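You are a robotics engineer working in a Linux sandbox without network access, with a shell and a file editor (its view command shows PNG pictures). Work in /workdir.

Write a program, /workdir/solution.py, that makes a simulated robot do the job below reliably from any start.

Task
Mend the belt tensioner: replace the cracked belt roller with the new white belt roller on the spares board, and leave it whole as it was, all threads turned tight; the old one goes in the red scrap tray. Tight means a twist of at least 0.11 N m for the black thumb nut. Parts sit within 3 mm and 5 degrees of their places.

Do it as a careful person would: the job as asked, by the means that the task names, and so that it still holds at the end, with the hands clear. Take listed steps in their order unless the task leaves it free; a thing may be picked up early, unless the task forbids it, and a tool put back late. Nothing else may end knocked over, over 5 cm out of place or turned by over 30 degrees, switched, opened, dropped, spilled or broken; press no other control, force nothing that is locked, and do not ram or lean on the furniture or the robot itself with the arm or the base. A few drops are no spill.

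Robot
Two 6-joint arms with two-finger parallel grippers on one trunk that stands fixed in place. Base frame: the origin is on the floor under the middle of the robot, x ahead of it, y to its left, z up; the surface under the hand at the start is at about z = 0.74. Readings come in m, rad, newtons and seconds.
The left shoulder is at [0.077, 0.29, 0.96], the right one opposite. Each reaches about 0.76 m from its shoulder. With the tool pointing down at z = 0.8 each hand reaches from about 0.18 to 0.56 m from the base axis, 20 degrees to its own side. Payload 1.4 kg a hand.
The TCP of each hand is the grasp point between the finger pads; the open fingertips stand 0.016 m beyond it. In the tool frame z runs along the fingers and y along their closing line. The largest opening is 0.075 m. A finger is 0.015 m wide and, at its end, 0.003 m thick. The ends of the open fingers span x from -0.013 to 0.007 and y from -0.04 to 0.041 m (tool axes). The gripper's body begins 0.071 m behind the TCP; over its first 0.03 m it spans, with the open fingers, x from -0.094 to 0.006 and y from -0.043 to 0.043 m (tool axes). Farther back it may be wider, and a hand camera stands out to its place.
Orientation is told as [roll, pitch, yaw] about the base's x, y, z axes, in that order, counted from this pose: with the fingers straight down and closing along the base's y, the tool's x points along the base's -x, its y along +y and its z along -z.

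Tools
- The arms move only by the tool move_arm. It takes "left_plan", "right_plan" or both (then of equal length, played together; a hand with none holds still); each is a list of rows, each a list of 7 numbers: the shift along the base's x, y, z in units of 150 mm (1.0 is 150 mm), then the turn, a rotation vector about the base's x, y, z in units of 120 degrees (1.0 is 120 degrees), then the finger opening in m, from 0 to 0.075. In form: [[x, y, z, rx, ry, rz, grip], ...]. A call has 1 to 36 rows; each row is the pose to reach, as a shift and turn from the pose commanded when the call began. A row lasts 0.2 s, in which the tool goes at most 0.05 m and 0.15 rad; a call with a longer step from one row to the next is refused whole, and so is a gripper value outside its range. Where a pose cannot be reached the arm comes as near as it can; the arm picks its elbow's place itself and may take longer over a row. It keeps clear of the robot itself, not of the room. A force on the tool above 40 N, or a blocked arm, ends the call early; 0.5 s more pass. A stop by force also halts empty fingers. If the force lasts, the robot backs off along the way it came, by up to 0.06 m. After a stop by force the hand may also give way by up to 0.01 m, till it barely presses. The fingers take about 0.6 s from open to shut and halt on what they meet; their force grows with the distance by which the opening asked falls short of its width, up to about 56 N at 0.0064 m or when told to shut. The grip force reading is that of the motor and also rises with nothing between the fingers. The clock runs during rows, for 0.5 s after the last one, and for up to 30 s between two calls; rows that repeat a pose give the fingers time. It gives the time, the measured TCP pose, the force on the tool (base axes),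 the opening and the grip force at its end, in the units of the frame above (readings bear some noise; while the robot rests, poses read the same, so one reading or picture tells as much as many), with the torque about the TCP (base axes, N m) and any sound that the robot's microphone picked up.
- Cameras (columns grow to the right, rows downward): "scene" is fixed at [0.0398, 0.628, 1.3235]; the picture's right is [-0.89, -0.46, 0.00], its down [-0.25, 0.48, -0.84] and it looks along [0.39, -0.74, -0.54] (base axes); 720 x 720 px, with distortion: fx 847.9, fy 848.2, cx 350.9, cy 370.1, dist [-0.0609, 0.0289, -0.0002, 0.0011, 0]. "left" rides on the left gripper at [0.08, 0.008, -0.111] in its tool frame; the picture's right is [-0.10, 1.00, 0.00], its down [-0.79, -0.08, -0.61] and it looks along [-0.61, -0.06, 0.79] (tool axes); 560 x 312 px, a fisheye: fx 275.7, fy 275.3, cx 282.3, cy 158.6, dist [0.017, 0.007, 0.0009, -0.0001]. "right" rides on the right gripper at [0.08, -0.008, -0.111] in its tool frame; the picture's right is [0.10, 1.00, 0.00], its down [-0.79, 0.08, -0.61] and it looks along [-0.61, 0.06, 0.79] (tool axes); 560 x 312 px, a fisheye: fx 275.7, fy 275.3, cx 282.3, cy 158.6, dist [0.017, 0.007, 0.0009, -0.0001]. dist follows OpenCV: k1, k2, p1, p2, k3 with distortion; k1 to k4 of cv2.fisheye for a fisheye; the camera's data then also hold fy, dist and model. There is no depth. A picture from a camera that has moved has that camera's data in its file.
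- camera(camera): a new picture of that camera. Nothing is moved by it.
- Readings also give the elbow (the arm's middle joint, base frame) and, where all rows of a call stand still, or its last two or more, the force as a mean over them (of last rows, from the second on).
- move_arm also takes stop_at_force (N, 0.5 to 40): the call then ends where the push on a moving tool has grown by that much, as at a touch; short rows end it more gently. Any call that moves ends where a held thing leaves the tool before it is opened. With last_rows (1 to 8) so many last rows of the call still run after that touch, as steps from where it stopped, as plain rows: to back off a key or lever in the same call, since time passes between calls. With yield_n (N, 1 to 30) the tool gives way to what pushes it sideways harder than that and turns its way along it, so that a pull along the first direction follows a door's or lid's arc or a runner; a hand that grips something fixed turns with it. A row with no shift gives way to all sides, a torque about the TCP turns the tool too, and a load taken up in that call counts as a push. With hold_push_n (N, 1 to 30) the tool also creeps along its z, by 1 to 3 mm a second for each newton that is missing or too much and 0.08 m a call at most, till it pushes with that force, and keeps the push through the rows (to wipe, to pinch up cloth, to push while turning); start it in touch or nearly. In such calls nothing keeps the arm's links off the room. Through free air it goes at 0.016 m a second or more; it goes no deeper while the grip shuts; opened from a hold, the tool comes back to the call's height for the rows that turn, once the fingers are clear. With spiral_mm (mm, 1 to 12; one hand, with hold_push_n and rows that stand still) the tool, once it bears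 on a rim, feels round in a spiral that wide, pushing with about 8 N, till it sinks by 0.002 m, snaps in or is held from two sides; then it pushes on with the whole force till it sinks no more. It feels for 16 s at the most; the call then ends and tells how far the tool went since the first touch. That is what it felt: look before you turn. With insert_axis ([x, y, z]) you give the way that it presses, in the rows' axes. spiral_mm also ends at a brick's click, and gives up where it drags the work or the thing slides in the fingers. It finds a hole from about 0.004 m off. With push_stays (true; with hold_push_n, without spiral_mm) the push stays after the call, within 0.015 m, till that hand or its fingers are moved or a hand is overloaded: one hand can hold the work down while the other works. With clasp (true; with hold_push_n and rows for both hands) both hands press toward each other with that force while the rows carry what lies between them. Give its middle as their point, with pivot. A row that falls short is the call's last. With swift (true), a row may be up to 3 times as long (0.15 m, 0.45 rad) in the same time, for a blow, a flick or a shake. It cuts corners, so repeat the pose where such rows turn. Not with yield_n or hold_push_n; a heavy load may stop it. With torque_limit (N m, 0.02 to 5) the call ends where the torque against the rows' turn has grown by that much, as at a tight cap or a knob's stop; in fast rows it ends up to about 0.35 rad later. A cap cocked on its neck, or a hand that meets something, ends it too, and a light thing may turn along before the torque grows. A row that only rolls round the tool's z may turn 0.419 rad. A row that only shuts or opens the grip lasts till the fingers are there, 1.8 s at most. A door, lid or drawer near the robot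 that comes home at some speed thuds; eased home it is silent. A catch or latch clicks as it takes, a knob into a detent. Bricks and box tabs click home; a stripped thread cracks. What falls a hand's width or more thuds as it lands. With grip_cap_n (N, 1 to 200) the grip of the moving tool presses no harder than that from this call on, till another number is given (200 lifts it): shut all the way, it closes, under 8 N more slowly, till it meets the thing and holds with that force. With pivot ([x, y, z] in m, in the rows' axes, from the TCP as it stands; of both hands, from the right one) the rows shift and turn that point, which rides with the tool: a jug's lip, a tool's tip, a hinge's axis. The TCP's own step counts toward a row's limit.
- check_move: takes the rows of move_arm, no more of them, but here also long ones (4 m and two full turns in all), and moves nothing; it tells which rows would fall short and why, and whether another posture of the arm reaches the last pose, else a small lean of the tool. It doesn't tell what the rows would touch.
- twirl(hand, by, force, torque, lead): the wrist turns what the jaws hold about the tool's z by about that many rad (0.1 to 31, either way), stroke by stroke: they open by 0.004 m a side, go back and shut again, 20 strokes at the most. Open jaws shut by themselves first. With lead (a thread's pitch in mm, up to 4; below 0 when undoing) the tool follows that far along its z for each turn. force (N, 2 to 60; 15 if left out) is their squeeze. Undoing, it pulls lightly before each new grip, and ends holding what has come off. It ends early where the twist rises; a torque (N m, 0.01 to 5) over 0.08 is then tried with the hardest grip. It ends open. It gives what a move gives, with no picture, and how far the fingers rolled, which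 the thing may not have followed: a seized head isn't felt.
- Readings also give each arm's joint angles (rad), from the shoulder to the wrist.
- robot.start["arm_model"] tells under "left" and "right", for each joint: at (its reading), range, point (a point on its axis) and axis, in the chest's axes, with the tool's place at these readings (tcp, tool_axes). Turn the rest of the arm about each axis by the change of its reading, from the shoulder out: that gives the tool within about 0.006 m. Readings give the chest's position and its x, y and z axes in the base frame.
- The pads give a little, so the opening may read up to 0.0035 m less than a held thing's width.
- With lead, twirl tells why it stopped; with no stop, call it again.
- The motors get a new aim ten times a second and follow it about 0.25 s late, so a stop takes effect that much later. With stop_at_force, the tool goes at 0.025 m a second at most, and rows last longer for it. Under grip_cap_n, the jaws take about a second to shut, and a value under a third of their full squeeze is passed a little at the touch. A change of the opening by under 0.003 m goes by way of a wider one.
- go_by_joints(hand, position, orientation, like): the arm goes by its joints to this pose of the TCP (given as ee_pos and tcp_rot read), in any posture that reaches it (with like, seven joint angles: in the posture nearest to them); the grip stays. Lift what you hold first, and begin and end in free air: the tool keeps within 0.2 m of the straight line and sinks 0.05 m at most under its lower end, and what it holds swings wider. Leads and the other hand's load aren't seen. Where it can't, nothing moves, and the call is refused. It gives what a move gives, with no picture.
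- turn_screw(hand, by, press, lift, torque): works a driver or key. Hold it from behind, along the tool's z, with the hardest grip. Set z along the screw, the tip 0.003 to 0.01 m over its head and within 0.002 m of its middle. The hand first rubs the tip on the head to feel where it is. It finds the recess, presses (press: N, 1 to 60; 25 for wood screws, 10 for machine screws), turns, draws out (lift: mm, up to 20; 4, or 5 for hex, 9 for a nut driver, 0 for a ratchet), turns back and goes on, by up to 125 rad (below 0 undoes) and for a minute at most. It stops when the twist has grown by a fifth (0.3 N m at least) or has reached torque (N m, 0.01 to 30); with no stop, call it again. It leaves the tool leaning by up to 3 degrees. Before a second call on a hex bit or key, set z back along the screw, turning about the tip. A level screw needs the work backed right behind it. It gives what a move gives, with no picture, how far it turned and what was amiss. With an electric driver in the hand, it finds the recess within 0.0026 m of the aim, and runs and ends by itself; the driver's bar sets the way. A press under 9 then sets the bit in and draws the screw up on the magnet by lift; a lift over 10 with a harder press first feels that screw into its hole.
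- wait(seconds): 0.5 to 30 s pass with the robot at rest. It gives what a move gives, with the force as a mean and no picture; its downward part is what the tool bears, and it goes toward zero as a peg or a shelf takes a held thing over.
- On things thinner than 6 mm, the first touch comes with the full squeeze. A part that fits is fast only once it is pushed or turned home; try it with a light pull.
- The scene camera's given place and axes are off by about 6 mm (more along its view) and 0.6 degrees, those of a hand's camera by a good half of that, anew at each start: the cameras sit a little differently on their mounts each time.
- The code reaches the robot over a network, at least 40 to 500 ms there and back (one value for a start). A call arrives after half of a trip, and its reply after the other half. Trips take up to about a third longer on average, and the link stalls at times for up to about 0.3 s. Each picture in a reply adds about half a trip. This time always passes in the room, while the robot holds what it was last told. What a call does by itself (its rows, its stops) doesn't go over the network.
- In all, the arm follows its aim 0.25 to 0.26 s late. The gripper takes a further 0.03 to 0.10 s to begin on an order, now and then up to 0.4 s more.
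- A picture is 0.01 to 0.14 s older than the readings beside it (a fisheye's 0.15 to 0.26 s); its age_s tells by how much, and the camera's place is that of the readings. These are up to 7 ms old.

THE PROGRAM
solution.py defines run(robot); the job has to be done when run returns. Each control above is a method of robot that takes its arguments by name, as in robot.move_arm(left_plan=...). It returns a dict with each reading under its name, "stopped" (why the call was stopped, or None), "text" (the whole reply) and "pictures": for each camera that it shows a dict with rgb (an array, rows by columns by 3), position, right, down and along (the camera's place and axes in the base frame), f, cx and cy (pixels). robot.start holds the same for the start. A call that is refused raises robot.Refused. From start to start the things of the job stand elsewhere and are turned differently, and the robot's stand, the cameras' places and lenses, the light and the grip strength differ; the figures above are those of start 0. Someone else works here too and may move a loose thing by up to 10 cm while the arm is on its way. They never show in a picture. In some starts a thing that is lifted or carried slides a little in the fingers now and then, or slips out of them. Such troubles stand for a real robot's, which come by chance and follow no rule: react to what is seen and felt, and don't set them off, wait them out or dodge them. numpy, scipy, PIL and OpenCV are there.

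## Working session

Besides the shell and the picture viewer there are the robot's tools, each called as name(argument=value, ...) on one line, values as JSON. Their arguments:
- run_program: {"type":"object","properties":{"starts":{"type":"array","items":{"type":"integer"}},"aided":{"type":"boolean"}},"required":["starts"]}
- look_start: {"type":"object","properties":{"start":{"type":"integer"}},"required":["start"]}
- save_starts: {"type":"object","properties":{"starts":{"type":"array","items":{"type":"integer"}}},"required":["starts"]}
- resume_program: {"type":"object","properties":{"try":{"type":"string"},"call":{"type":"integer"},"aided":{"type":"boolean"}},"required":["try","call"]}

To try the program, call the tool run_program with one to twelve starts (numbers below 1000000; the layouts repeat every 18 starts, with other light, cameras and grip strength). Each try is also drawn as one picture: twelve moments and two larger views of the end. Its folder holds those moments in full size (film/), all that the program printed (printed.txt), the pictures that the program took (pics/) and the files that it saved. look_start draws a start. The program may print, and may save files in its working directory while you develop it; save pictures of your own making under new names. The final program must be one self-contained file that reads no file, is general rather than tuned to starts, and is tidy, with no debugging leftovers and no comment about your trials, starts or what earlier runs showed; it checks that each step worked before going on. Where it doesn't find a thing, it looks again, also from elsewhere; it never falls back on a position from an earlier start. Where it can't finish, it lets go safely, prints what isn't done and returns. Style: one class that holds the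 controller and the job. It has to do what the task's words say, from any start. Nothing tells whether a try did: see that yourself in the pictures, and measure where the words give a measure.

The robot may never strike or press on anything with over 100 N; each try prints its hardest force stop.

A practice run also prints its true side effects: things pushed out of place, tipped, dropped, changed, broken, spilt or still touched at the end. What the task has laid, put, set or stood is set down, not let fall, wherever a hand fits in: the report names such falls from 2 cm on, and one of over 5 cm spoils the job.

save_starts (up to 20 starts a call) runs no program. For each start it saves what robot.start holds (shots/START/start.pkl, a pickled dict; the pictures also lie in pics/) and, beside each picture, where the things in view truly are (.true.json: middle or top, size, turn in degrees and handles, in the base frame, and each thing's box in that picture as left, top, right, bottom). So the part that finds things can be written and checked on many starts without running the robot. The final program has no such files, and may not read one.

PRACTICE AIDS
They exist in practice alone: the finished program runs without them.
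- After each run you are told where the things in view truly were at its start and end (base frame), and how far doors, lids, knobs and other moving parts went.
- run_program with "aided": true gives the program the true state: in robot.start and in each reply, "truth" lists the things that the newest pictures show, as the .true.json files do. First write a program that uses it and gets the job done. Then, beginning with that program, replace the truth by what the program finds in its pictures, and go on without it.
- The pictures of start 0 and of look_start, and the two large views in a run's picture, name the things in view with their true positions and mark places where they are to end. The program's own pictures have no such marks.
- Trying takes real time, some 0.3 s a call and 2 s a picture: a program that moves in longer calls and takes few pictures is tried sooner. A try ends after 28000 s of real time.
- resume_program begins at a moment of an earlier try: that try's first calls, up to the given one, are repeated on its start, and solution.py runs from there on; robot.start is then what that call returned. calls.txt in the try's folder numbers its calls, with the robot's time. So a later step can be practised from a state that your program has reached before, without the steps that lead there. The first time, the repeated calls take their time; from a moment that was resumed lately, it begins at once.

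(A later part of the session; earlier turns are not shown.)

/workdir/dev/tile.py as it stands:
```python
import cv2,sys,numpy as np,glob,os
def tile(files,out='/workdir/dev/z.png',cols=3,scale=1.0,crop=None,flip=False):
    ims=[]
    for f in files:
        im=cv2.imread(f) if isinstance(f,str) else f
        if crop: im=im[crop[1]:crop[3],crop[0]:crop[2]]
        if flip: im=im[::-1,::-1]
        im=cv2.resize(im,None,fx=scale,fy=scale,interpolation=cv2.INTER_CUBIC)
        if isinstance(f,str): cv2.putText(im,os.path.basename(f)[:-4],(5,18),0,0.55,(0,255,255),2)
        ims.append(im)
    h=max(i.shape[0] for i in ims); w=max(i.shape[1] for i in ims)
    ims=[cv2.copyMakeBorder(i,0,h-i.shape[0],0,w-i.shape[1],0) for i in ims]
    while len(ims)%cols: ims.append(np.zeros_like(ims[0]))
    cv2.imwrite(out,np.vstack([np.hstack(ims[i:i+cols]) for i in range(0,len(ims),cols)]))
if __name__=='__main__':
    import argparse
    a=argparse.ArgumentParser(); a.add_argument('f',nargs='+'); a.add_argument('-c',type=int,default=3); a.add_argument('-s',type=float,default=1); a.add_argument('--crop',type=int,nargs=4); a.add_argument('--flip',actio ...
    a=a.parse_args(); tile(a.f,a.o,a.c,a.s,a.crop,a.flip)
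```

run_program(starts=[0,4,8,13,17,5], aided=true)

```text
start 0: the program ran to its end; ended at 55 s after 41 calls; force stops 0; side effects: none; picture: runs/004_start0/film.png
truly, at the start (base frame, m): tensioner base middle [0.386, -0.038, 0.776], turned -85.0 degrees; white belt roller middle [0.382, 0.0, 0.793], turned -85.0 degrees; white belt roller middle [0.495, -0.037, 0.75], turned -144.0 degrees; black thumb nut middle [0.382, 0.0, 0.812], turned -85.0 degrees; black thumb nut middle [0.389, -0.076, 0.812], turned -85.0 degrees; cracked belt roller middle [0.389, -0.076, 0.793], turned -85.0 degrees; red scrap tray top [0.434, 0.172, 0.744], turned 75.0 degrees; spares board middle [0.424, -0.258, 0.747], turned -105.0 degrees; red scrap tray middle [0.434, 0.172, 0.755], turned -105.0 degrees; belt tensioner leaflet middle [0.705, -0.039, 0.873], turned -88.0 degrees
truly, at the end (base frame, m): tensioner base middle [0.386, -0.038, 0.776], turned -85.0 degrees; white belt roller middle [0.382, 0.0, 0.793], turned -85.0 degrees; white belt roller middle [0.495, -0.037, 0.75], turned -144.0 degrees; black thumb nut middle [0.382, 0.0, 0.812], turned -85.0 degrees; black thumb nut middle [0.389, -0.076, 0.812], turned -85.0 degrees; cracked belt roller middle [0.389, -0.076, 0.793], turned -85.0 degrees; red scrap tray top [0.434, 0.172, 0.744], turned 75.0 degrees; spares board middle [0.424, -0.258, 0.747], turned -105.0 degrees; red scrap tray middle [0.434, 0.172, 0.755], turned -105.0 degrees; orange t-shirt middle [0.603, 0.492, 0.788], its own corners (two of the hem, then the upper outer ends) [[0.697, 0.501, 0.748], [0.593, 0.473, 0.746], [0.684, 0.621, 0.756], [0.672, 0.433, 0.745]], the middle of its top edge [0.493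, 0.525, 0.748], 12% lying open
2.2 -0.8] rot err [ 0.39 -0.06  0.84] F [5.7, 4.0, -1.0] [0.11, 0.01, 0.12] w 0.0749 0.0 t 13.2 None
right at [ 0.3901 -0.0772  0.854 ] err mm [ 0.8 -1.3 -1. ] rot err [-0.3  -0.09 -0.7 ] F [7.1, 4.2, -0.5] [-0.04, -0.06, -0.11] w 0.0749 0.1 t 16.7 None
right at [ 0.3875 -0.0757  0.8585] err mm [-1.8  0.2 -1.5] rot err [-0.35  0.69  0.87] F [5.8, 3.2, -1.0] [-0.05, 0.08, 0.1] w 0.0749 0.2 t 19.2 None
right at [ 0.3896 -0.0752  0.8894] err mm [ 0.3  0.7 -0.6] rot err [0.08 0.11 0.9 ] F [-0.1, -0.9, -4.3] [0.04, -0.01, 0.1] w 0.0749 0.1 t 21.2 None
right at [ 0.39   -0.0756  0.8912] err mm [0.7 0.3 1.2] rot err [-0.14 -0.38 -0.57] F [-6.9, -2.7, -0.4] [-0.03, -0.09, -0.09] w 0.0749 0.2 t 23.9 None
right at [ 0.3896 -0.0749  0.9405] err mm [0.3 1.  0.5] rot err [ 0.41 -0.1   0.82] F [-6.1, -5.8, -1.7] [0.11, -0.02, 0.08] w 0.0749 0.0 t 26.0 None
right at [ 0.2807 -0.3797  0.9968] err mm [ 0.7  0.3 -3.2] rot err [ 0.11 -0.52 -1.03] F [-1.5, -0.3, -2.8] [0.05, -0.11, -0.06] w 0.0749 0.0 t 28.9 None
left at [ 0.3882 -0.078   0.9414] err mm [-1.1 -2.1  1.4] rot err [-1.08  0.29  0.32] F [-7.8, 8.8, -2.7] [-0.11, 0.04, 0.05] w 0.075 0.1 t 33.1 None
left at [ 0.3894 -0.0771  0.893 ] err mm [ 0.1 -1.2  3. ] rot err [-0.36  0.52  0.19] F [-0.5, 0.2, 2.3] [0.0, 0.1, 0.02] w 0.075 0.0 t 34.6 None
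left at [ 0.3872 -0.0773  0.8581] err mm [-2.1 -1.4  3.1] rot err [-0.35  0.52  0.01] F [-0.5, -0.2, 4.0] [0.01, 0.07, 0.01] w 0.075 0.0 t 36.1 None
left at [ 0.391  -0.0766  0.857 ] err mm [ 1.7 -0.7  2. ] rot err [-0.43 -0.48  0.7 ] F [-8.2, 6.6, 1.0] [0.01, -0.09, 0.06] w 0.075 0.1 t 38.4 None
left at [ 0.3894 -0.0777  0.8564] err mm [ 0.1 -1.8  1.4] rot err [-0.27 -0.05 -0.74] F [-5.8, 8.6, -0.6] [-0.05, -0.01, -0.11] w 0.075 0.1 t 41.9 None
left at [ 0.3886 -0.0728  0.8567] err mm [-0.7  3.1 -3.3] rot err [0.66 0.47 0.95] F [5.3, -6.5, -2.3] [0.08, 0.02, 0.07] w 0.075 0.0 t 44.4 None
left at [ 0.391  -0.0761  0.8882] err mm [ 1.7 -0.2 -1.8] rot err [-0.05 -0.14  0.73] F [2.8, -2.6, -2.5] [-0.06, -0.08, 0.11] w 0.075 0.0 t 46.3 None
left at [ 0.3897 -0.0789  0.8928] err mm [ 0.4 -3.   2.8] rot err [-0.6  -0.15 -1.  ] F [-2.3, 3.2, 1.1] [-0.08, 0.0, -0.07] w 0.075 0.0 t 49.0 None
left at [ 0.3909 -0.0779  0.9414] err mm [ 1.6 -2.   1.4] rot err [-0.23 -0.48  0.57] F [-7.6, 8.6, -1.6] [-0.02, -0.04, 0.12] w 0.075 0.0 t 51.0 None
left at [0.2834 0.3785 0.9979] err mm [ 3.4 -1.5 -2.1] rot err [-0.28 -0.63  0.92] F [-4.9, -1.4, -3.2] [-0.1, -0.11, 0.07] w 0.075 0.1 t 55.0 None

start 4: the program ran to its end; ended at 68 s after 41 calls; force stops 0; side effects: none; picture: runs/004_start4/film.png
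truly, at the start (base frame, m): tensioner base middle [0.519, 0.056, 0.776], turned -104.0 degrees; white belt roller middle [0.529, 0.093, 0.793], turned -104.0 degrees; white belt roller middle [0.44, -0.206, 0.75], turned 158.0 degrees; black thumb nut middle [0.529, 0.093, 0.812], turned -104.0 degrees; black thumb nut middle [0.51, 0.019, 0.812], turned -104.0 degrees; cracked belt roller middle [0.51, 0.019, 0.793], turned -104.0 degrees; red scrap tray top [0.454, 0.263, 0.744], turned 66.0 degrees; spares board middle [0.458, -0.111, 0.747], turned -88.0 degrees; red scrap tray middle [0.454, 0.263, 0.755], turned -114.0 degrees
truly, at the end (base frame, m): tensioner base middle [0.519, 0.056, 0.776], turned -104.0 degrees; white belt roller middle [0.529, 0.093, 0.793], turned -104.0 degrees; white belt roller middle [0.44, -0.206, 0.75], turned 158.0 degrees; black thumb nut middle [0.529, 0.093, 0.812], turned -104.0 degrees; black thumb nut middle [0.51, 0.019, 0.812], turned -104.0 degrees; cracked belt roller middle [0.51, 0.019, 0.793], turned -104.0 degrees; red scrap tray top [0.454, 0.263, 0.744], turned 66.0 degrees; red scrap tray middle [0.454, 0.263, 0.755], turned -114.0 degrees; spares board middle [0.458, -0.111, 0.747], turned -88.0 degrees
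113 0.0208 0.8576] err mm [1.5 1.7 2.6] rot err [ 0.46 -0.08  0.45] F [-10.3, -9.2, -1.7] [0.07, -0.01, 0.07] w 0.0751 0.0 t 16.9 None
right at [0.5112 0.0192 0.8564] err mm [1.4 0.1 1.4] rot err [-0.1  -0.73 -1.04] F [1.8, 1.3, 1.2] [-0.05, -0.09, -0.08] w 0.0751 0.1 t 21.0 None
right at [0.507  0.0182 0.855 ] err mm [-2.8 -0.9 -5. ] rot err [-0.71  0.84  0.78] F [6.7, 3.9, -2.0] [-0.06, 0.11, 0.12] w 0.0751 0.0 t 24.0 None
right at [0.5101 0.0205 0.8881] err mm [ 0.3  1.4 -1.9] rot err [-0.01  0.08  0.65] F [-0.6, -0.1, -3.1] [0.03, -0.05, 0.07] w 0.0751 0.1 t 26.4 None
right at [0.5121 0.0194 0.8919] err mm [2.3 0.3 1.9] rot err [ 0.06 -0.55 -0.7 ] F [-9.3, -4.0, -0.8] [-0.01, -0.07, -0.13] w 0.0751 0.0 t 29.6 None
right at [0.5102 0.0205 0.9411] err mm [0.4 1.4 1.1] rot err [ 0.63 -0.44  0.58] F [-3.1, -1.9, 1.0] [0.05, -0.04, 0.06] w 0.0751 0.1 t 32.2 None
right at [ 0.2821 -0.3783  0.999 ] err mm [ 2.1  1.7 -1. ] rot err [ 0.4  -0.52 -1.09] F [4.9, -1.9, 1.0] [0.07, -0.07, -0.07] w 0.0751 0.0 t 36.6 None
left at [0.5115 0.0171 0.9421] err mm [ 1.7 -2.   2.1] rot err [-0.72 -0.27  0.25] F [-11.2, 7.1, -3.5] [-0.1, 0.01, 0.06] w 0.0748 0.0 t 40.9 None
left at [0.5071 0.0184 0.8866] err mm [-2.7 -0.7 -3.4] rot err [0.15 0.94 0.25] F [10.7, -6.4, 0.2] [0.0, 0.13, 0.01] w 0.0748 0.1 t 42.8 None
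left at [0.5083 0.0174 0.8574] err mm [-1.5 -1.7  2.4] rot err [-0.15  0.45  0.3 ] F [0.6, -0.9, 3.1] [-0.02, 0.09, 0.0] w 0.0748 0.1 t 44.8 None
left at [0.5114 0.0189 0.8566] err mm [ 1.6 -0.2  1.6] rot err [-0.12 -0.31  0.6 ] F [-11.6, 5.8, -1.1] [0.01, -0.1, 0.06] w 0.0748 0.1 t 47.6 None
left at [0.511  0.0174 0.8566] err mm [ 1.2 -1.7  1.6] rot err [-0.35 -0.14 -0.68] F [-9.4, 6.8, -1.4] [-0.07, -0.05, -0.07] w 0.0748 0.0 t 51.7 None
left at [0.5083 0.0211 0.8568] err mm [-1.5  2.  -3.2] rot err [0.49 0.71 0.62] F [5.4, -4.9, -1.4] [0.06, 0.07, 0.08] w 0.0748 0.0 t 54.7 None
left at [0.5108 0.0199 0.8883] err mm [ 1.   0.8 -1.7] rot err [-0.03 -0.12  0.57] F [-2.9, 0.8, -2.8] [0.02, -0.04, 0.06] w 0.0748 0.0 t 57.2 None
left at [0.5111 0.0173 0.8924] err mm [ 1.3 -1.8  2.4] rot err [-0.33 -0.34 -0.98] F [-3.4, 3.7, -0.2] [-0.04, -0.06, -0.09] w 0.0748 0.2 t 60.4 None
left at [0.5119 0.0184 0.9421] err mm [ 2.1 -0.7  2.1] rot err [-0.26 -0.82  0.8 ] F [-7.9, 3.6, -1.6] [0.0, -0.11, 0.07] w 0.0748 0.0 t 63.2 None
left at [0.2828 0.3791 0.9969] err mm [ 2.8 -0.9 -3.1] rot err [-0.4  -0.52  0.8 ] F [-0.8, -1.4, -3.9] [-0.03, -0.05, 0.07] w 0.0748 0.1 t 67.4 None

start 8: the program ran to its end; ended at 58 s after 41 calls; force stops 0; side effects: none; picture: runs/004_start8/film.png
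truly, at the start (base frame, m): tensioner base middle [0.27, 0.06, 0.776], turned -82.0 degrees; white belt roller middle [0.265, 0.097, 0.793], turned -82.0 degrees; white belt roller middle [0.343, -0.147, 0.759], turned 167.0 degrees; black thumb nut middle [0.265, 0.097, 0.812], turned -82.0 degrees; black thumb nut middle [0.275, 0.022, 0.812], turned -82.0 degrees; cracked belt roller middle [0.275, 0.022, 0.793], turned -82.0 degrees; red scrap tray top [0.402, 0.257, 0.744], turned 119.0 degrees; red scrap tray middle [0.402, 0.257, 0.755], turned -61.0 degrees; spares board middle [0.393, -0.154, 0.747], turned -108.0 degrees; belt tensioner leaflet middle [0.614, 0.06, 0.873], turned -94.0 degrees
truly, at the end (base frame, m): tensioner base middle [0.27, 0.06, 0.776], turned -82.0 degrees; white belt roller middle [0.265, 0.097, 0.793], turned -82.0 degrees; white belt roller middle [0.343, -0.147, 0.759], turned 167.0 degrees; black thumb nut middle [0.265, 0.097, 0.812], turned -82.0 degrees; black thumb nut middle [0.275, 0.022, 0.812], turned -82.0 degrees; cracked belt roller middle [0.275, 0.022, 0.793], turned -82.0 degrees; red scrap tray top [0.402, 0.257, 0.744], turned 119.0 degrees; red scrap tray middle [0.402, 0.257, 0.755], turned -61.0 degrees; spares board middle [0.393, -0.154, 0.747], turned -108.0 degrees; orange t-shirt middle [0.553, 0.592, 0.788], its own corners (two of the hem, then the upper outer ends) [[0.647, 0.601, 0.748], [0.543, 0.573, 0.746], [0.634, 0.721, 0.756], [0.622, 0.533, 0.745]], the middle of its top edge [0.443, 0.625, 0.748], 12% lying open
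12.1 None
right at [0.2753 0.0243 0.8555] err mm [0.  1.9 0.5] rot err [0.62 0.1  0.86] F [-0.3, 1.8, 0.5] [0.06, 0.0, 0.07] w 0.075 0.0 t 14.5 None
right at [0.2775 0.022  0.8549] err mm [ 2.2 -0.4 -0.1] rot err [-0.03 -0.51 -0.67] F [0.0, -0.6, -1.0] [0.0, -0.06, -0.05] w 0.075 0.1 t 18.1 None
right at [0.273  0.0216 0.8582] err mm [-2.3 -0.8 -1.8] rot err [-0.45  0.61  0.98] F [3.9, 5.7, -1.2] [-0.03, 0.07, 0.11] w 0.075 0.1 t 20.7 None
right at [0.2748 0.0228 0.8878] err mm [-0.5  0.4 -2.2] rot err [0.02 0.25 0.79] F [1.7, 1.3, -3.2] [0.06, -0.01, 0.07] w 0.075 0.1 t 22.8 None
right at [0.2766 0.023  0.8904] err mm [1.3 0.6 0.4] rot err [ 0.24 -0.49 -0.74] F [-5.2, -4.0, -1.8] [0.04, -0.07, -0.08] w 0.075 0.1 t 25.6 None
right at [0.276  0.0237 0.9404] err mm [0.7 1.3 0.4] rot err [ 0.47 -0.17  0.42] F [-3.6, -7.1, -2.2] [0.09, 0.04, 0.08] w 0.075 0.1 t 27.8 None
right at [ 0.2824 -0.379   0.9998] err mm [ 2.4  1.  -0.2] rot err [-0.  -0.8 -0.4] F [-4.3, 1.1, -2.2] [0.09, -0.09, -0.05] w 0.075 0.0 t 31.4 None
left at [0.2725 0.0236 0.9396] err mm [-2.8  1.2 -0.4] rot err [-0.15  0.52  0.44] F [-4.5, 5.1, -2.2] [0.0, 0.1, 0.05] w 0.0749 0.1 t 35.1 None
left at [0.2736 0.0233 0.8922] err mm [-1.7  0.9  2.2] rot err [-0.29  0.42  0.38] F [-0.7, -0.9, 2.1] [0.01, 0.09, 0.03] w 0.0749 0.1 t 36.7 None
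left at [0.2731 0.0223 0.857 ] err mm [-2.2 -0.1  2. ] rot err [-0.29  0.42  0.38] F [-1.2, -0.4, 2.9] [0.0, 0.03, 0.04] w 0.0749 0.0 t 38.3 None
left at [0.2763 0.0228 0.8551] err mm [1.  0.4 0.1] rot err [ 0.02 -0.23  0.86] F [-3.4, 6.0, 1.5] [-0.01, -0.08, 0.07] w 0.0749 0.0 t 40.7 None
left at [0.2745 0.0216 0.8541] err mm [-0.8 -0.8 -0.9] rot err [-0.23  0.26 -0.85] F [0.6, -0.9, -1.4] [-0.05, 0.04, -0.05] w 0.0749 0.1 t 44.4 None
left at [0.275  0.0247 0.8588] err mm [-0.3  2.3 -1.2] rot err [0.39 0.18 0.86] F [4.0, -4.4, -0.5] [0.06, 0.01, 0.07] w 0.0749 0.0 t 47.0 None
left at [0.2765 0.0219 0.8892] err mm [ 1.2 -0.5 -0.8] rot err [ 0.   -0.1   0.78] F [-0.6, 0.1, -3.5] [-0.02, -0.08, 0.09] w 0.0749 0.2 t 49.1 None
left at [0.2756 0.021  0.8904] err mm [ 0.3 -1.4  0.4] rot err [-0.35  0.09 -0.72] F [-1.9, 5.8, -1.3] [-0.06, 0.0, -0.06] w 0.0749 0.0 t 51.9 None
left at [0.2761 0.0219 0.94  ] err mm [ 0.8 -0.5  0. ] rot err [ 0.02 -0.34  0.46] F [-3.6, 1.7, -1.8] [0.01, -0.05, 0.13] w 0.0749 0.1 t 54.1 None
left at [0.2821 0.379  1.0005] err mm [ 2.1 -1.   0.5] rot err [-0.11 -0.8   0.69] F [-3.8, -1.6, -2.9] [-0.09, -0.07, 0.03] w 0.0749 0.0 t 57.5 None

start 13: the program ran to its end; ended at 54 s after 41 calls; force stops 0; side effects: none; picture: runs/004_start13/film.png
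truly, at the start (base frame, m): tensioner base middle [0.328, -0.009, 0.776], turned -82.0 degrees; white belt roller middle [0.322, 0.028, 0.793], turned -82.0 degrees; white belt roller middle [0.46, -0.055, 0.75], turned 59.0 degrees; black thumb nut middle [0.322, 0.028, 0.812], turned -82.0 degrees; black thumb nut middle [0.333, -0.047, 0.812], turned -82.0 degrees; cracked belt roller middle [0.333, -0.047, 0.793], turned -82.0 degrees; red scrap tray top [0.448, 0.171, 0.744], turned -83.0 degrees; spares board middle [0.366, -0.199, 0.747], turned -100.0 degrees; red scrap tray middle [0.448, 0.171, 0.755], turned 97.0 degrees
truly, at the end (base frame, m): tensioner base middle [0.328, -0.009, 0.776], turned -82.0 degrees; white belt roller middle [0.322, 0.028, 0.793], turned -82.0 degrees; white belt roller middle [0.46, -0.055, 0.75], turned 59.0 degrees; black thumb nut middle [0.322, 0.028, 0.812], turned -82.0 degrees; black thumb nut middle [0.333, -0.047, 0.812], turned -82.0 degrees; cracked belt roller middle [0.333, -0.047, 0.793], turned -82.0 degrees; red scrap tray top [0.448, 0.171, 0.744], turned -83.0 degrees; spares board middle [0.366, -0.199, 0.747], turned -100.0 degrees; red scrap tray middle [0.448, 0.171, 0.755], turned 97.0 degrees; orange t-shirt middle [0.603, 0.542, 0.788], its own corners (two of the hem, then the upper outer ends) [[0.697, 0.551, 0.748], [0.593, 0.523, 0.746], [0.684, 0.671, 0.756], [0.672, 0.483, 0.745]], the middle of its top edge [0.493, 0.575, 0.748], 12% lying open
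1.8 -0.7] rot err [0.78 0.24 0.57] F [-4.4, -4.7, -1.1] [0.09, -0.01, 0.09] w 0.0751 0.0 t 13.4 None
right at [ 0.334  -0.0473  0.8548] err mm [ 0.7 -0.7 -0.2] rot err [-0.25 -0.37 -0.51] F [-3.6, -3.7, -0.3] [-0.05, -0.11, -0.07] w 0.0751 0.2 t 16.8 None
right at [ 0.3303 -0.0474  0.8588] err mm [-3.  -0.8 -1.2] rot err [-0.14  0.53  0.72] F [4.8, 4.3, 0.0] [-0.05, 0.08, 0.09] w 0.0751 0.1 t 19.2 None
right at [ 0.3315 -0.045   0.8882] err mm [-1.8  1.6 -1.8] rot err [0.41 0.35 0.56] F [1.9, 1.0, -3.0] [0.1, 0.01, 0.1] w 0.0751 0.0 t 21.1 None
right at [ 0.3345 -0.047   0.8904] err mm [ 1.2 -0.4  0.4] rot err [ 0.01 -0.49 -0.6 ] F [-5.3, -4.0, -1.2] [-0.01, -0.07, -0.08] w 0.0751 0.0 t 23.7 None
right at [ 0.3328 -0.0452  0.9411] err mm [-0.5  1.4  1.1] rot err [0.5  0.04 0.44] F [-5.7, -6.2, -3.0] [0.12, 0.02, 0.06] w 0.0751 0.1 t 25.8 None
right at [ 0.2828 -0.3801  0.9994] err mm [ 2.8 -0.1 -0.6] rot err [ 0.17 -0.8  -0.69] F [-5.0, 0.9, -3.6] [0.07, -0.06, -0.03] w 0.0751 0.0 t 28.8 None
left at [ 0.3348 -0.0484  0.9418] err mm [ 1.5 -1.8  1.8] rot err [-0.7   0.1   0.38] F [-2.6, 1.8, 0.0] [-0.11, -0.01, 0.06] w 0.075 0.1 t 32.8 None
left at [ 0.3306 -0.0458  0.8921] err mm [-2.7  0.8  2.1] rot err [-0.02  0.63  0.21] F [4.2, -5.1, 1.7] [0.0, 0.11, 0.03] w 0.075 0.0 t 34.2 None
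left at [ 0.3314 -0.0467  0.8605] err mm [-1.9 -0.1  5.5] rot err [-0.21  0.41  0.27] F [-0.3, 0.4, 2.9] [0.05, 0.06, 0.02] w 0.075 0.1 t 35.6 None
left at [ 0.3359 -0.0475  0.8556] err mm [ 2.6 -0.9  0.6] rot err [-0.44 -0.38  0.66] F [0.8, -1.0, 1.3] [-0.02, -0.06, 0.05] w 0.075 0.0 t 37.9 None
left at [ 0.3339 -0.0486  0.8553] err mm [ 0.6 -2.   0.3] rot err [-0.43 -0.11 -0.64] F [-1.0, 1.4, -0.5] [-0.06, -0.01, -0.07] w 0.075 0.0 t 41.4 None
left at [ 0.3331 -0.0443  0.8575] err mm [-0.2  2.3 -2.5] rot err [0.57 0.6  0.99] F [5.5, -6.1, -1.4] [0.09, 0.0, 0.06] w 0.075 0.0 t 43.8 None
left at [ 0.3344 -0.0474  0.8894] err mm [ 1.1 -0.8 -0.6] rot err [ 0.07 -0.14  0.74] F [1.2, -1.9, -2.6] [-0.02, -0.05, 0.1] w 0.075 0.0 t 45.6 None
left at [ 0.3341 -0.0486  0.8913] err mm [ 0.8 -2.   1.3] rot err [-0.7  -0.06 -0.7 ] F [-3.8, 6.7, -0.6] [-0.05, -0.05, -0.1] w 0.075 0.1 t 48.4 None
left at [ 0.3346 -0.0467  0.9418] err mm [ 1.3 -0.1  1.8] rot err [-0.29 -0.59  0.81] F [-8.0, 8.9, -2.9] [-0.05, -0.09, 0.1] w 0.075 0.0 t 50.4 None
left at [0.2826 0.3784 0.9999] err mm [ 2.6 -1.6 -0.1] rot err [ 0.12 -0.69  0.92] F [-4.7, -1.5, -3.2] [-0.03, -0.09, 0.03] w 0.075 0.0 t 54.1 None

start 17: the program ran to its end; ended at 68 s after 41 calls; force stops 0; side effects: none; picture: runs/004_start17/film.png
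truly, at the start (base frame, m): tensioner base middle [0.37, -0.049, 0.776], turned -105.0 degrees; white belt roller middle [0.38, -0.012, 0.793], turned -105.0 degrees; white belt roller middle [0.343, -0.256, 0.759], turned 21.0 degrees; black thumb nut middle [0.38, -0.012, 0.812], turned -105.0 degrees; black thumb nut middle [0.361, -0.086, 0.812], turned -105.0 degrees; cracked belt roller middle [0.361, -0.086, 0.793], turned -105.0 degrees; red scrap tray top [0.301, 0.155, 0.744], turned 68.0 degrees; spares board middle [0.38, -0.247, 0.747], turned -94.0 degrees; red scrap tray middle [0.301, 0.155, 0.755], turned -112.0 degrees; belt tensioner leaflet middle [0.611, -0.126, 0.873], turned -101.0 degrees
truly, at the end (base frame, m): tensioner base middle [0.37, -0.049, 0.776], turned -105.0 degrees; white belt roller middle [0.38, -0.012, 0.793], turned -105.0 degrees; white belt roller middle [0.343, -0.256, 0.759], turned 21.0 degrees; black thumb nut middle [0.38, -0.012, 0.812], turned -105.0 degrees; black thumb nut middle [0.361, -0.086, 0.812], turned -105.0 degrees; cracked belt roller middle [0.361, -0.086, 0.793], turned -105.0 degrees; red scrap tray top [0.301, 0.155, 0.744], turned 68.0 degrees; spares board middle [0.38, -0.247, 0.747], turned -94.0 degrees; red scrap tray middle [0.301, 0.155, 0.755], turned -112.0 degrees; orange t-shirt middle [0.553, 0.492, 0.788], its own corners (two of the hem, then the upper outer ends) [[0.647, 0.501, 0.748], [0.543, 0.473, 0.746], [0.634, 0.621, 0.756], [0.622, 0.433, 0.745]], the middle of its top edge [0.443, 0.525, 0.748], 12% lying open; belt tensioner leaflet middle [0.611, -0.126, 0.873], turned -101.0 degrees
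  2.  0.9] rot err [0.52 0.16 0.67] F [-1.8, -0.9, 0.7] [0.08, 0.03, 0.07] w 0.0748 0.0 t 16.0 None
right at [ 0.3608 -0.0866  0.8547] err mm [ 0.6 -0.9 -0.3] rot err [-0.25 -0.17 -0.56] F [3.0, 3.0, 0.3] [-0.04, -0.02, -0.05] w 0.0748 0.1 t 20.1 None
right at [ 0.3581 -0.0859  0.8574] err mm [-2.1 -0.2 -2.6] rot err [-0.39  0.8   0.93] F [6.3, 3.5, -1.3] [-0.03, 0.11, 0.06] w 0.0748 0.0 t 23.2 None
right at [ 0.36   -0.0842  0.8884] err mm [-0.2  1.5 -1.6] rot err [0.16 0.47 0.62] F [1.4, 0.5, -4.1] [0.06, 0.01, 0.08] w 0.0748 0.0 t 25.7 None
right at [ 0.3617 -0.0865  0.8903] err mm [ 1.5 -0.8  0.3] rot err [-0.17 -0.59 -0.65] F [-2.6, -1.4, -1.2] [-0.01, -0.09, -0.11] w 0.0748 0.0 t 29.1 None
right at [ 0.3603 -0.0855  0.9406] err mm [0.1 0.2 0.6] rot err [ 0.63 -0.    0.55] F [-4.4, -3.5, -2.1] [0.09, -0.04, 0.02] w 0.0748 0.0 t 31.8 None
right at [ 0.2816 -0.3783  0.9996] err mm [ 1.6  1.7 -0.4] rot err [-0.   -0.4  -0.52] F [-4.6, 1.4, -2.8] [0.07, -0.08, -0.07] w 0.0748 0.1 t 35.3 None
left at [ 0.3591 -0.0863  0.9403] err mm [-1.1 -0.6  0.3] rot err [-0.39  0.16  0.26] F [-5.7, 7.6, -2.4] [-0.05, 0.07, 0.03] w 0.075 0.1 t 39.7 None
left at [ 0.3591 -0.0862  0.8917] err mm [-1.1 -0.5  1.7] rot err [-0.16  0.33  0.26] F [-0.2, 0.4, 3.8] [-0.01, 0.07, -0.01] w 0.075 0.0 t 41.9 None
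left at [ 0.3593 -0.0851  0.8565] err mm [-0.9  0.6  1.5] rot err [-0.1   0.25  0.31] F [-0.4, 0.1, 2.1] [0.03, 0.12, 0.05] w 0.075 0.1 t 44.0 None
left at [ 0.362  -0.0858  0.8566] err mm [ 1.8 -0.1  1.6] rot err [-0.4  -0.45  0.43] F [-6.1, 6.2, 0.2] [0.01, -0.1, 0.05] w 0.075 0.1 t 46.9 None
left at [ 0.3601 -0.0864  0.8566] err mm [-0.1 -0.7  1.6] rot err [-0.86 -0.03 -0.48] F [-5.3, 9.0, -0.7] [-0.07, 0.03, -0.04] w 0.075 0.0 t 51.0 None
left at [ 0.3593 -0.0835  0.8572] err mm [-0.9  2.2 -2.8] rot err [0.83 0.54 0.62] F [3.7, -6.2, -1.6] [0.11, 0.03, 0.06] w 0.075 0.0 t 54.1 None
left at [ 0.3606 -0.0853  0.8878] err mm [ 0.4  0.4 -2.2] rot err [ 0.23 -0.11  0.55] F [-0.7, -0.6, -3.4] [0.0, -0.07, 0.1] w 0.075 0.1 t 56.6 None
left at [ 0.3602 -0.0876  0.8917] err mm [ 0.  -1.9  1.7] rot err [-0.42 -0.02 -0.64] F [-4.0, 7.1, 0.1] [-0.07, -0.03, -0.08] w 0.075 0.0 t 60.0 None
left at [ 0.3616 -0.0865  0.9409] err mm [ 1.4 -0.8  0.9] rot err [-0.71 -0.56  0.6 ] F [-4.1, 5.7, -0.8] [0.01, -0.09, 0.07] w 0.075 0.0 t 62.7 None
left at [0.2827 0.3776 1.0001] err mm [ 2.7 -2.4  0.1] rot err [-0.28 -0.8   0.91] F [-3.8, -1.2, -2.9] [-0.06, -0.08, 0.06] w 0.075 0.1 t 67.2 None

start 5: the program ran to its end; ended at 60 s after 41 calls; force stops 0; side effects: none; picture: runs/004_start5/film.png
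truly, at the start (base frame, m): tensioner base middle [0.46, 0.049, 0.776], turned -44.0 degrees; white belt roller middle [0.433, 0.075, 0.793], turned -44.0 degrees; white belt roller middle [0.485, -0.174, 0.759], turned 91.0 degrees; black thumb nut middle [0.433, 0.075, 0.812], turned -44.0 degrees; black thumb nut middle [0.488, 0.022, 0.812], turned -44.0 degrees; cracked belt roller middle [0.488, 0.022, 0.793], turned -44.0 degrees; red scrap tray top [0.471, 0.259, 0.744], turned 108.0 degrees; spares board middle [0.482, -0.135, 0.747], turned -126.0 degrees; red scrap tray middle [0.471, 0.259, 0.755], turned -72.0 degrees
truly, at the end (base frame, m): tensioner base middle [0.46, 0.049, 0.776], turned -44.0 degrees; white belt roller middle [0.433, 0.075, 0.793], turned -44.0 degrees; white belt roller middle [0.485, -0.174, 0.759], turned 91.0 degrees; black thumb nut middle [0.433, 0.075, 0.812], turned -44.0 degrees; black thumb nut middle [0.488, 0.022, 0.812], turned -44.0 degrees; cracked belt roller middle [0.488, 0.022, 0.793], turned -44.0 degrees; red scrap tray top [0.471, 0.259, 0.744], turned 108.0 degrees; red scrap tray middle [0.471, 0.259, 0.755], turned -72.0 degrees; spares board middle [0.482, -0.135, 0.747], turned -126.0 degrees
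at [0.4882 0.024  0.8577] err mm [0.9 1.4 2.7] rot err [ 0.46 -0.12  0.59] F [-9.3, -7.5, -0.6] [0.05, 0.01, 0.12] w 0.075 0.1 t 15.1 None
right at [0.4893 0.0228 0.8569] err mm [2.  0.2 1.9] rot err [-0.01 -0.48 -0.66] F [-11.7, -7.0, -1.1] [0.01, -0.11, -0.1] w 0.075 0.1 t 18.7 None
right at [0.4855 0.0212 0.8568] err mm [-1.8 -1.4 -3.2] rot err [-0.53  0.69  0.77] F [7.3, 5.4, -0.7] [-0.05, 0.05, 0.1] w 0.075 0.1 t 21.4 None
right at [0.488  0.0239 0.8878] err mm [ 0.7  1.3 -2.2] rot err [ 0.14 -0.06  0.56] F [4.5, 2.2, -1.9] [0.03, -0.04, 0.07] w 0.075 0.1 t 23.4 None
right at [0.489  0.0234 0.8927] err mm [1.7 0.8 2.7] rot err [ 0.24 -0.22 -0.65] F [-6.6, -2.2, -0.2] [0.05, -0.05, -0.13] w 0.075 0.1 t 26.3 None
right at [0.4889 0.024  0.9428] err mm [1.6 1.4 2.8] rot err [ 0.76 -0.4   0.54] F [-10.4, -8.0, -5.0] [0.02, -0.04, 0.08] w 0.075 0.1 t 28.6 None
right at [ 0.2814 -0.3778  0.9989] err mm [ 1.4  2.2 -1.1] rot err [ 0.28 -0.4  -0.92] F [0.4, -0.2, -3.1] [0.04, -0.06, -0.06] w 0.075 0.0 t 32.6 None
left at [0.4841 0.0231 0.9408] err mm [-3.2  0.5  0.8] rot err [-0.29  0.41  0.29] F [-10.4, 6.3, -3.5] [-0.06, 0.06, 0.02] w 0.0747 0.0 t 36.5 None
left at [0.4849 0.022  0.8916] err mm [-2.4 -0.6  1.6] rot err [-0.2   0.36  0.33] F [-0.3, 0.0, 1.5] [0.02, 0.1, 0.04] w 0.0747 0.1 t 38.1 None
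left at [0.4855 0.0221 0.8573] err mm [-1.8 -0.5  2.3] rot err [-0.2   0.36  0.33] F [-0.7, -0.4, 2.9] [0.0, 0.12, 0.03] w 0.0747 0.1 t 39.8 None
left at [0.4884 0.0223 0.8571] err mm [ 1.1 -0.3  2.1] rot err [ 0.12 -0.72  0.73] F [-7.1, 3.5, 0.0] [0.05, -0.08, 0.05] w 0.0747 0.0 t 42.2 None
left at [0.4876 0.0206 0.857 ] err mm [ 0.3 -2.   2. ] rot err [-0.12 -0.34 -0.61] F [-8.9, 6.7, -1.0] [-0.08, -0.07, -0.08] w 0.0747 0.0 t 45.9 None
left at [0.4852 0.0242 0.8562] err mm [-2.1  1.6 -3.8] rot err [0.62 0.56 0.68] F [6.4, -5.3, -0.1] [0.08, 0.06, 0.08] w 0.0747 0.1 t 48.6 None
left at [0.489  0.0215 0.8891] err mm [ 1.7 -1.1 -0.9] rot err [-0.07 -0.28  0.78] F [-3.1, 0.8, -2.3] [-0.02, -0.1, 0.08] w 0.0747 0.0 t 50.6 None
left at [0.4875 0.0214 0.8916] err mm [ 0.2 -1.2  1.6] rot err [-0.25 -0.58 -0.77] F [-6.4, 5.8, 0.0] [-0.09, -0.05, -0.07] w 0.0747 0.0 t 53.5 None
left at [0.4887 0.0222 0.9413] err mm [ 1.4 -0.4  1.3] rot err [-0.2 -0.6  0.8] F [-10.6, 4.1, -3.2] [-0.01, -0.09, 0.08] w 0.0747 0.0 t 55.7 None
left at [0.2816 0.3778 0.9988] err mm [ 1.6 -2.2 -1.2] rot err [-0.11 -0.52  0.92] F [-0.8, -1.0, -3.6] [-0.08, -0.07, 0.08] w 0.0747 0.0 t 59.4 None
```

```bash
cd /workdir; python3 - <<'E'
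import pickle,cv2,numpy as np,sys
sys.path.insert(0,'dev')
from tile import tile
ims=[]
for s in (4,8,13,17,5):
    L=pickle.load(open(f'runs/004_start{s}/log.pkl','rb'))
    for k in (2,5,11):
        ims.append(L[k]['pic']['rgb'][:,:,::-1].copy())
tile(ims,cols=3,scale=1.15)
E
```

```text
(no output)
```

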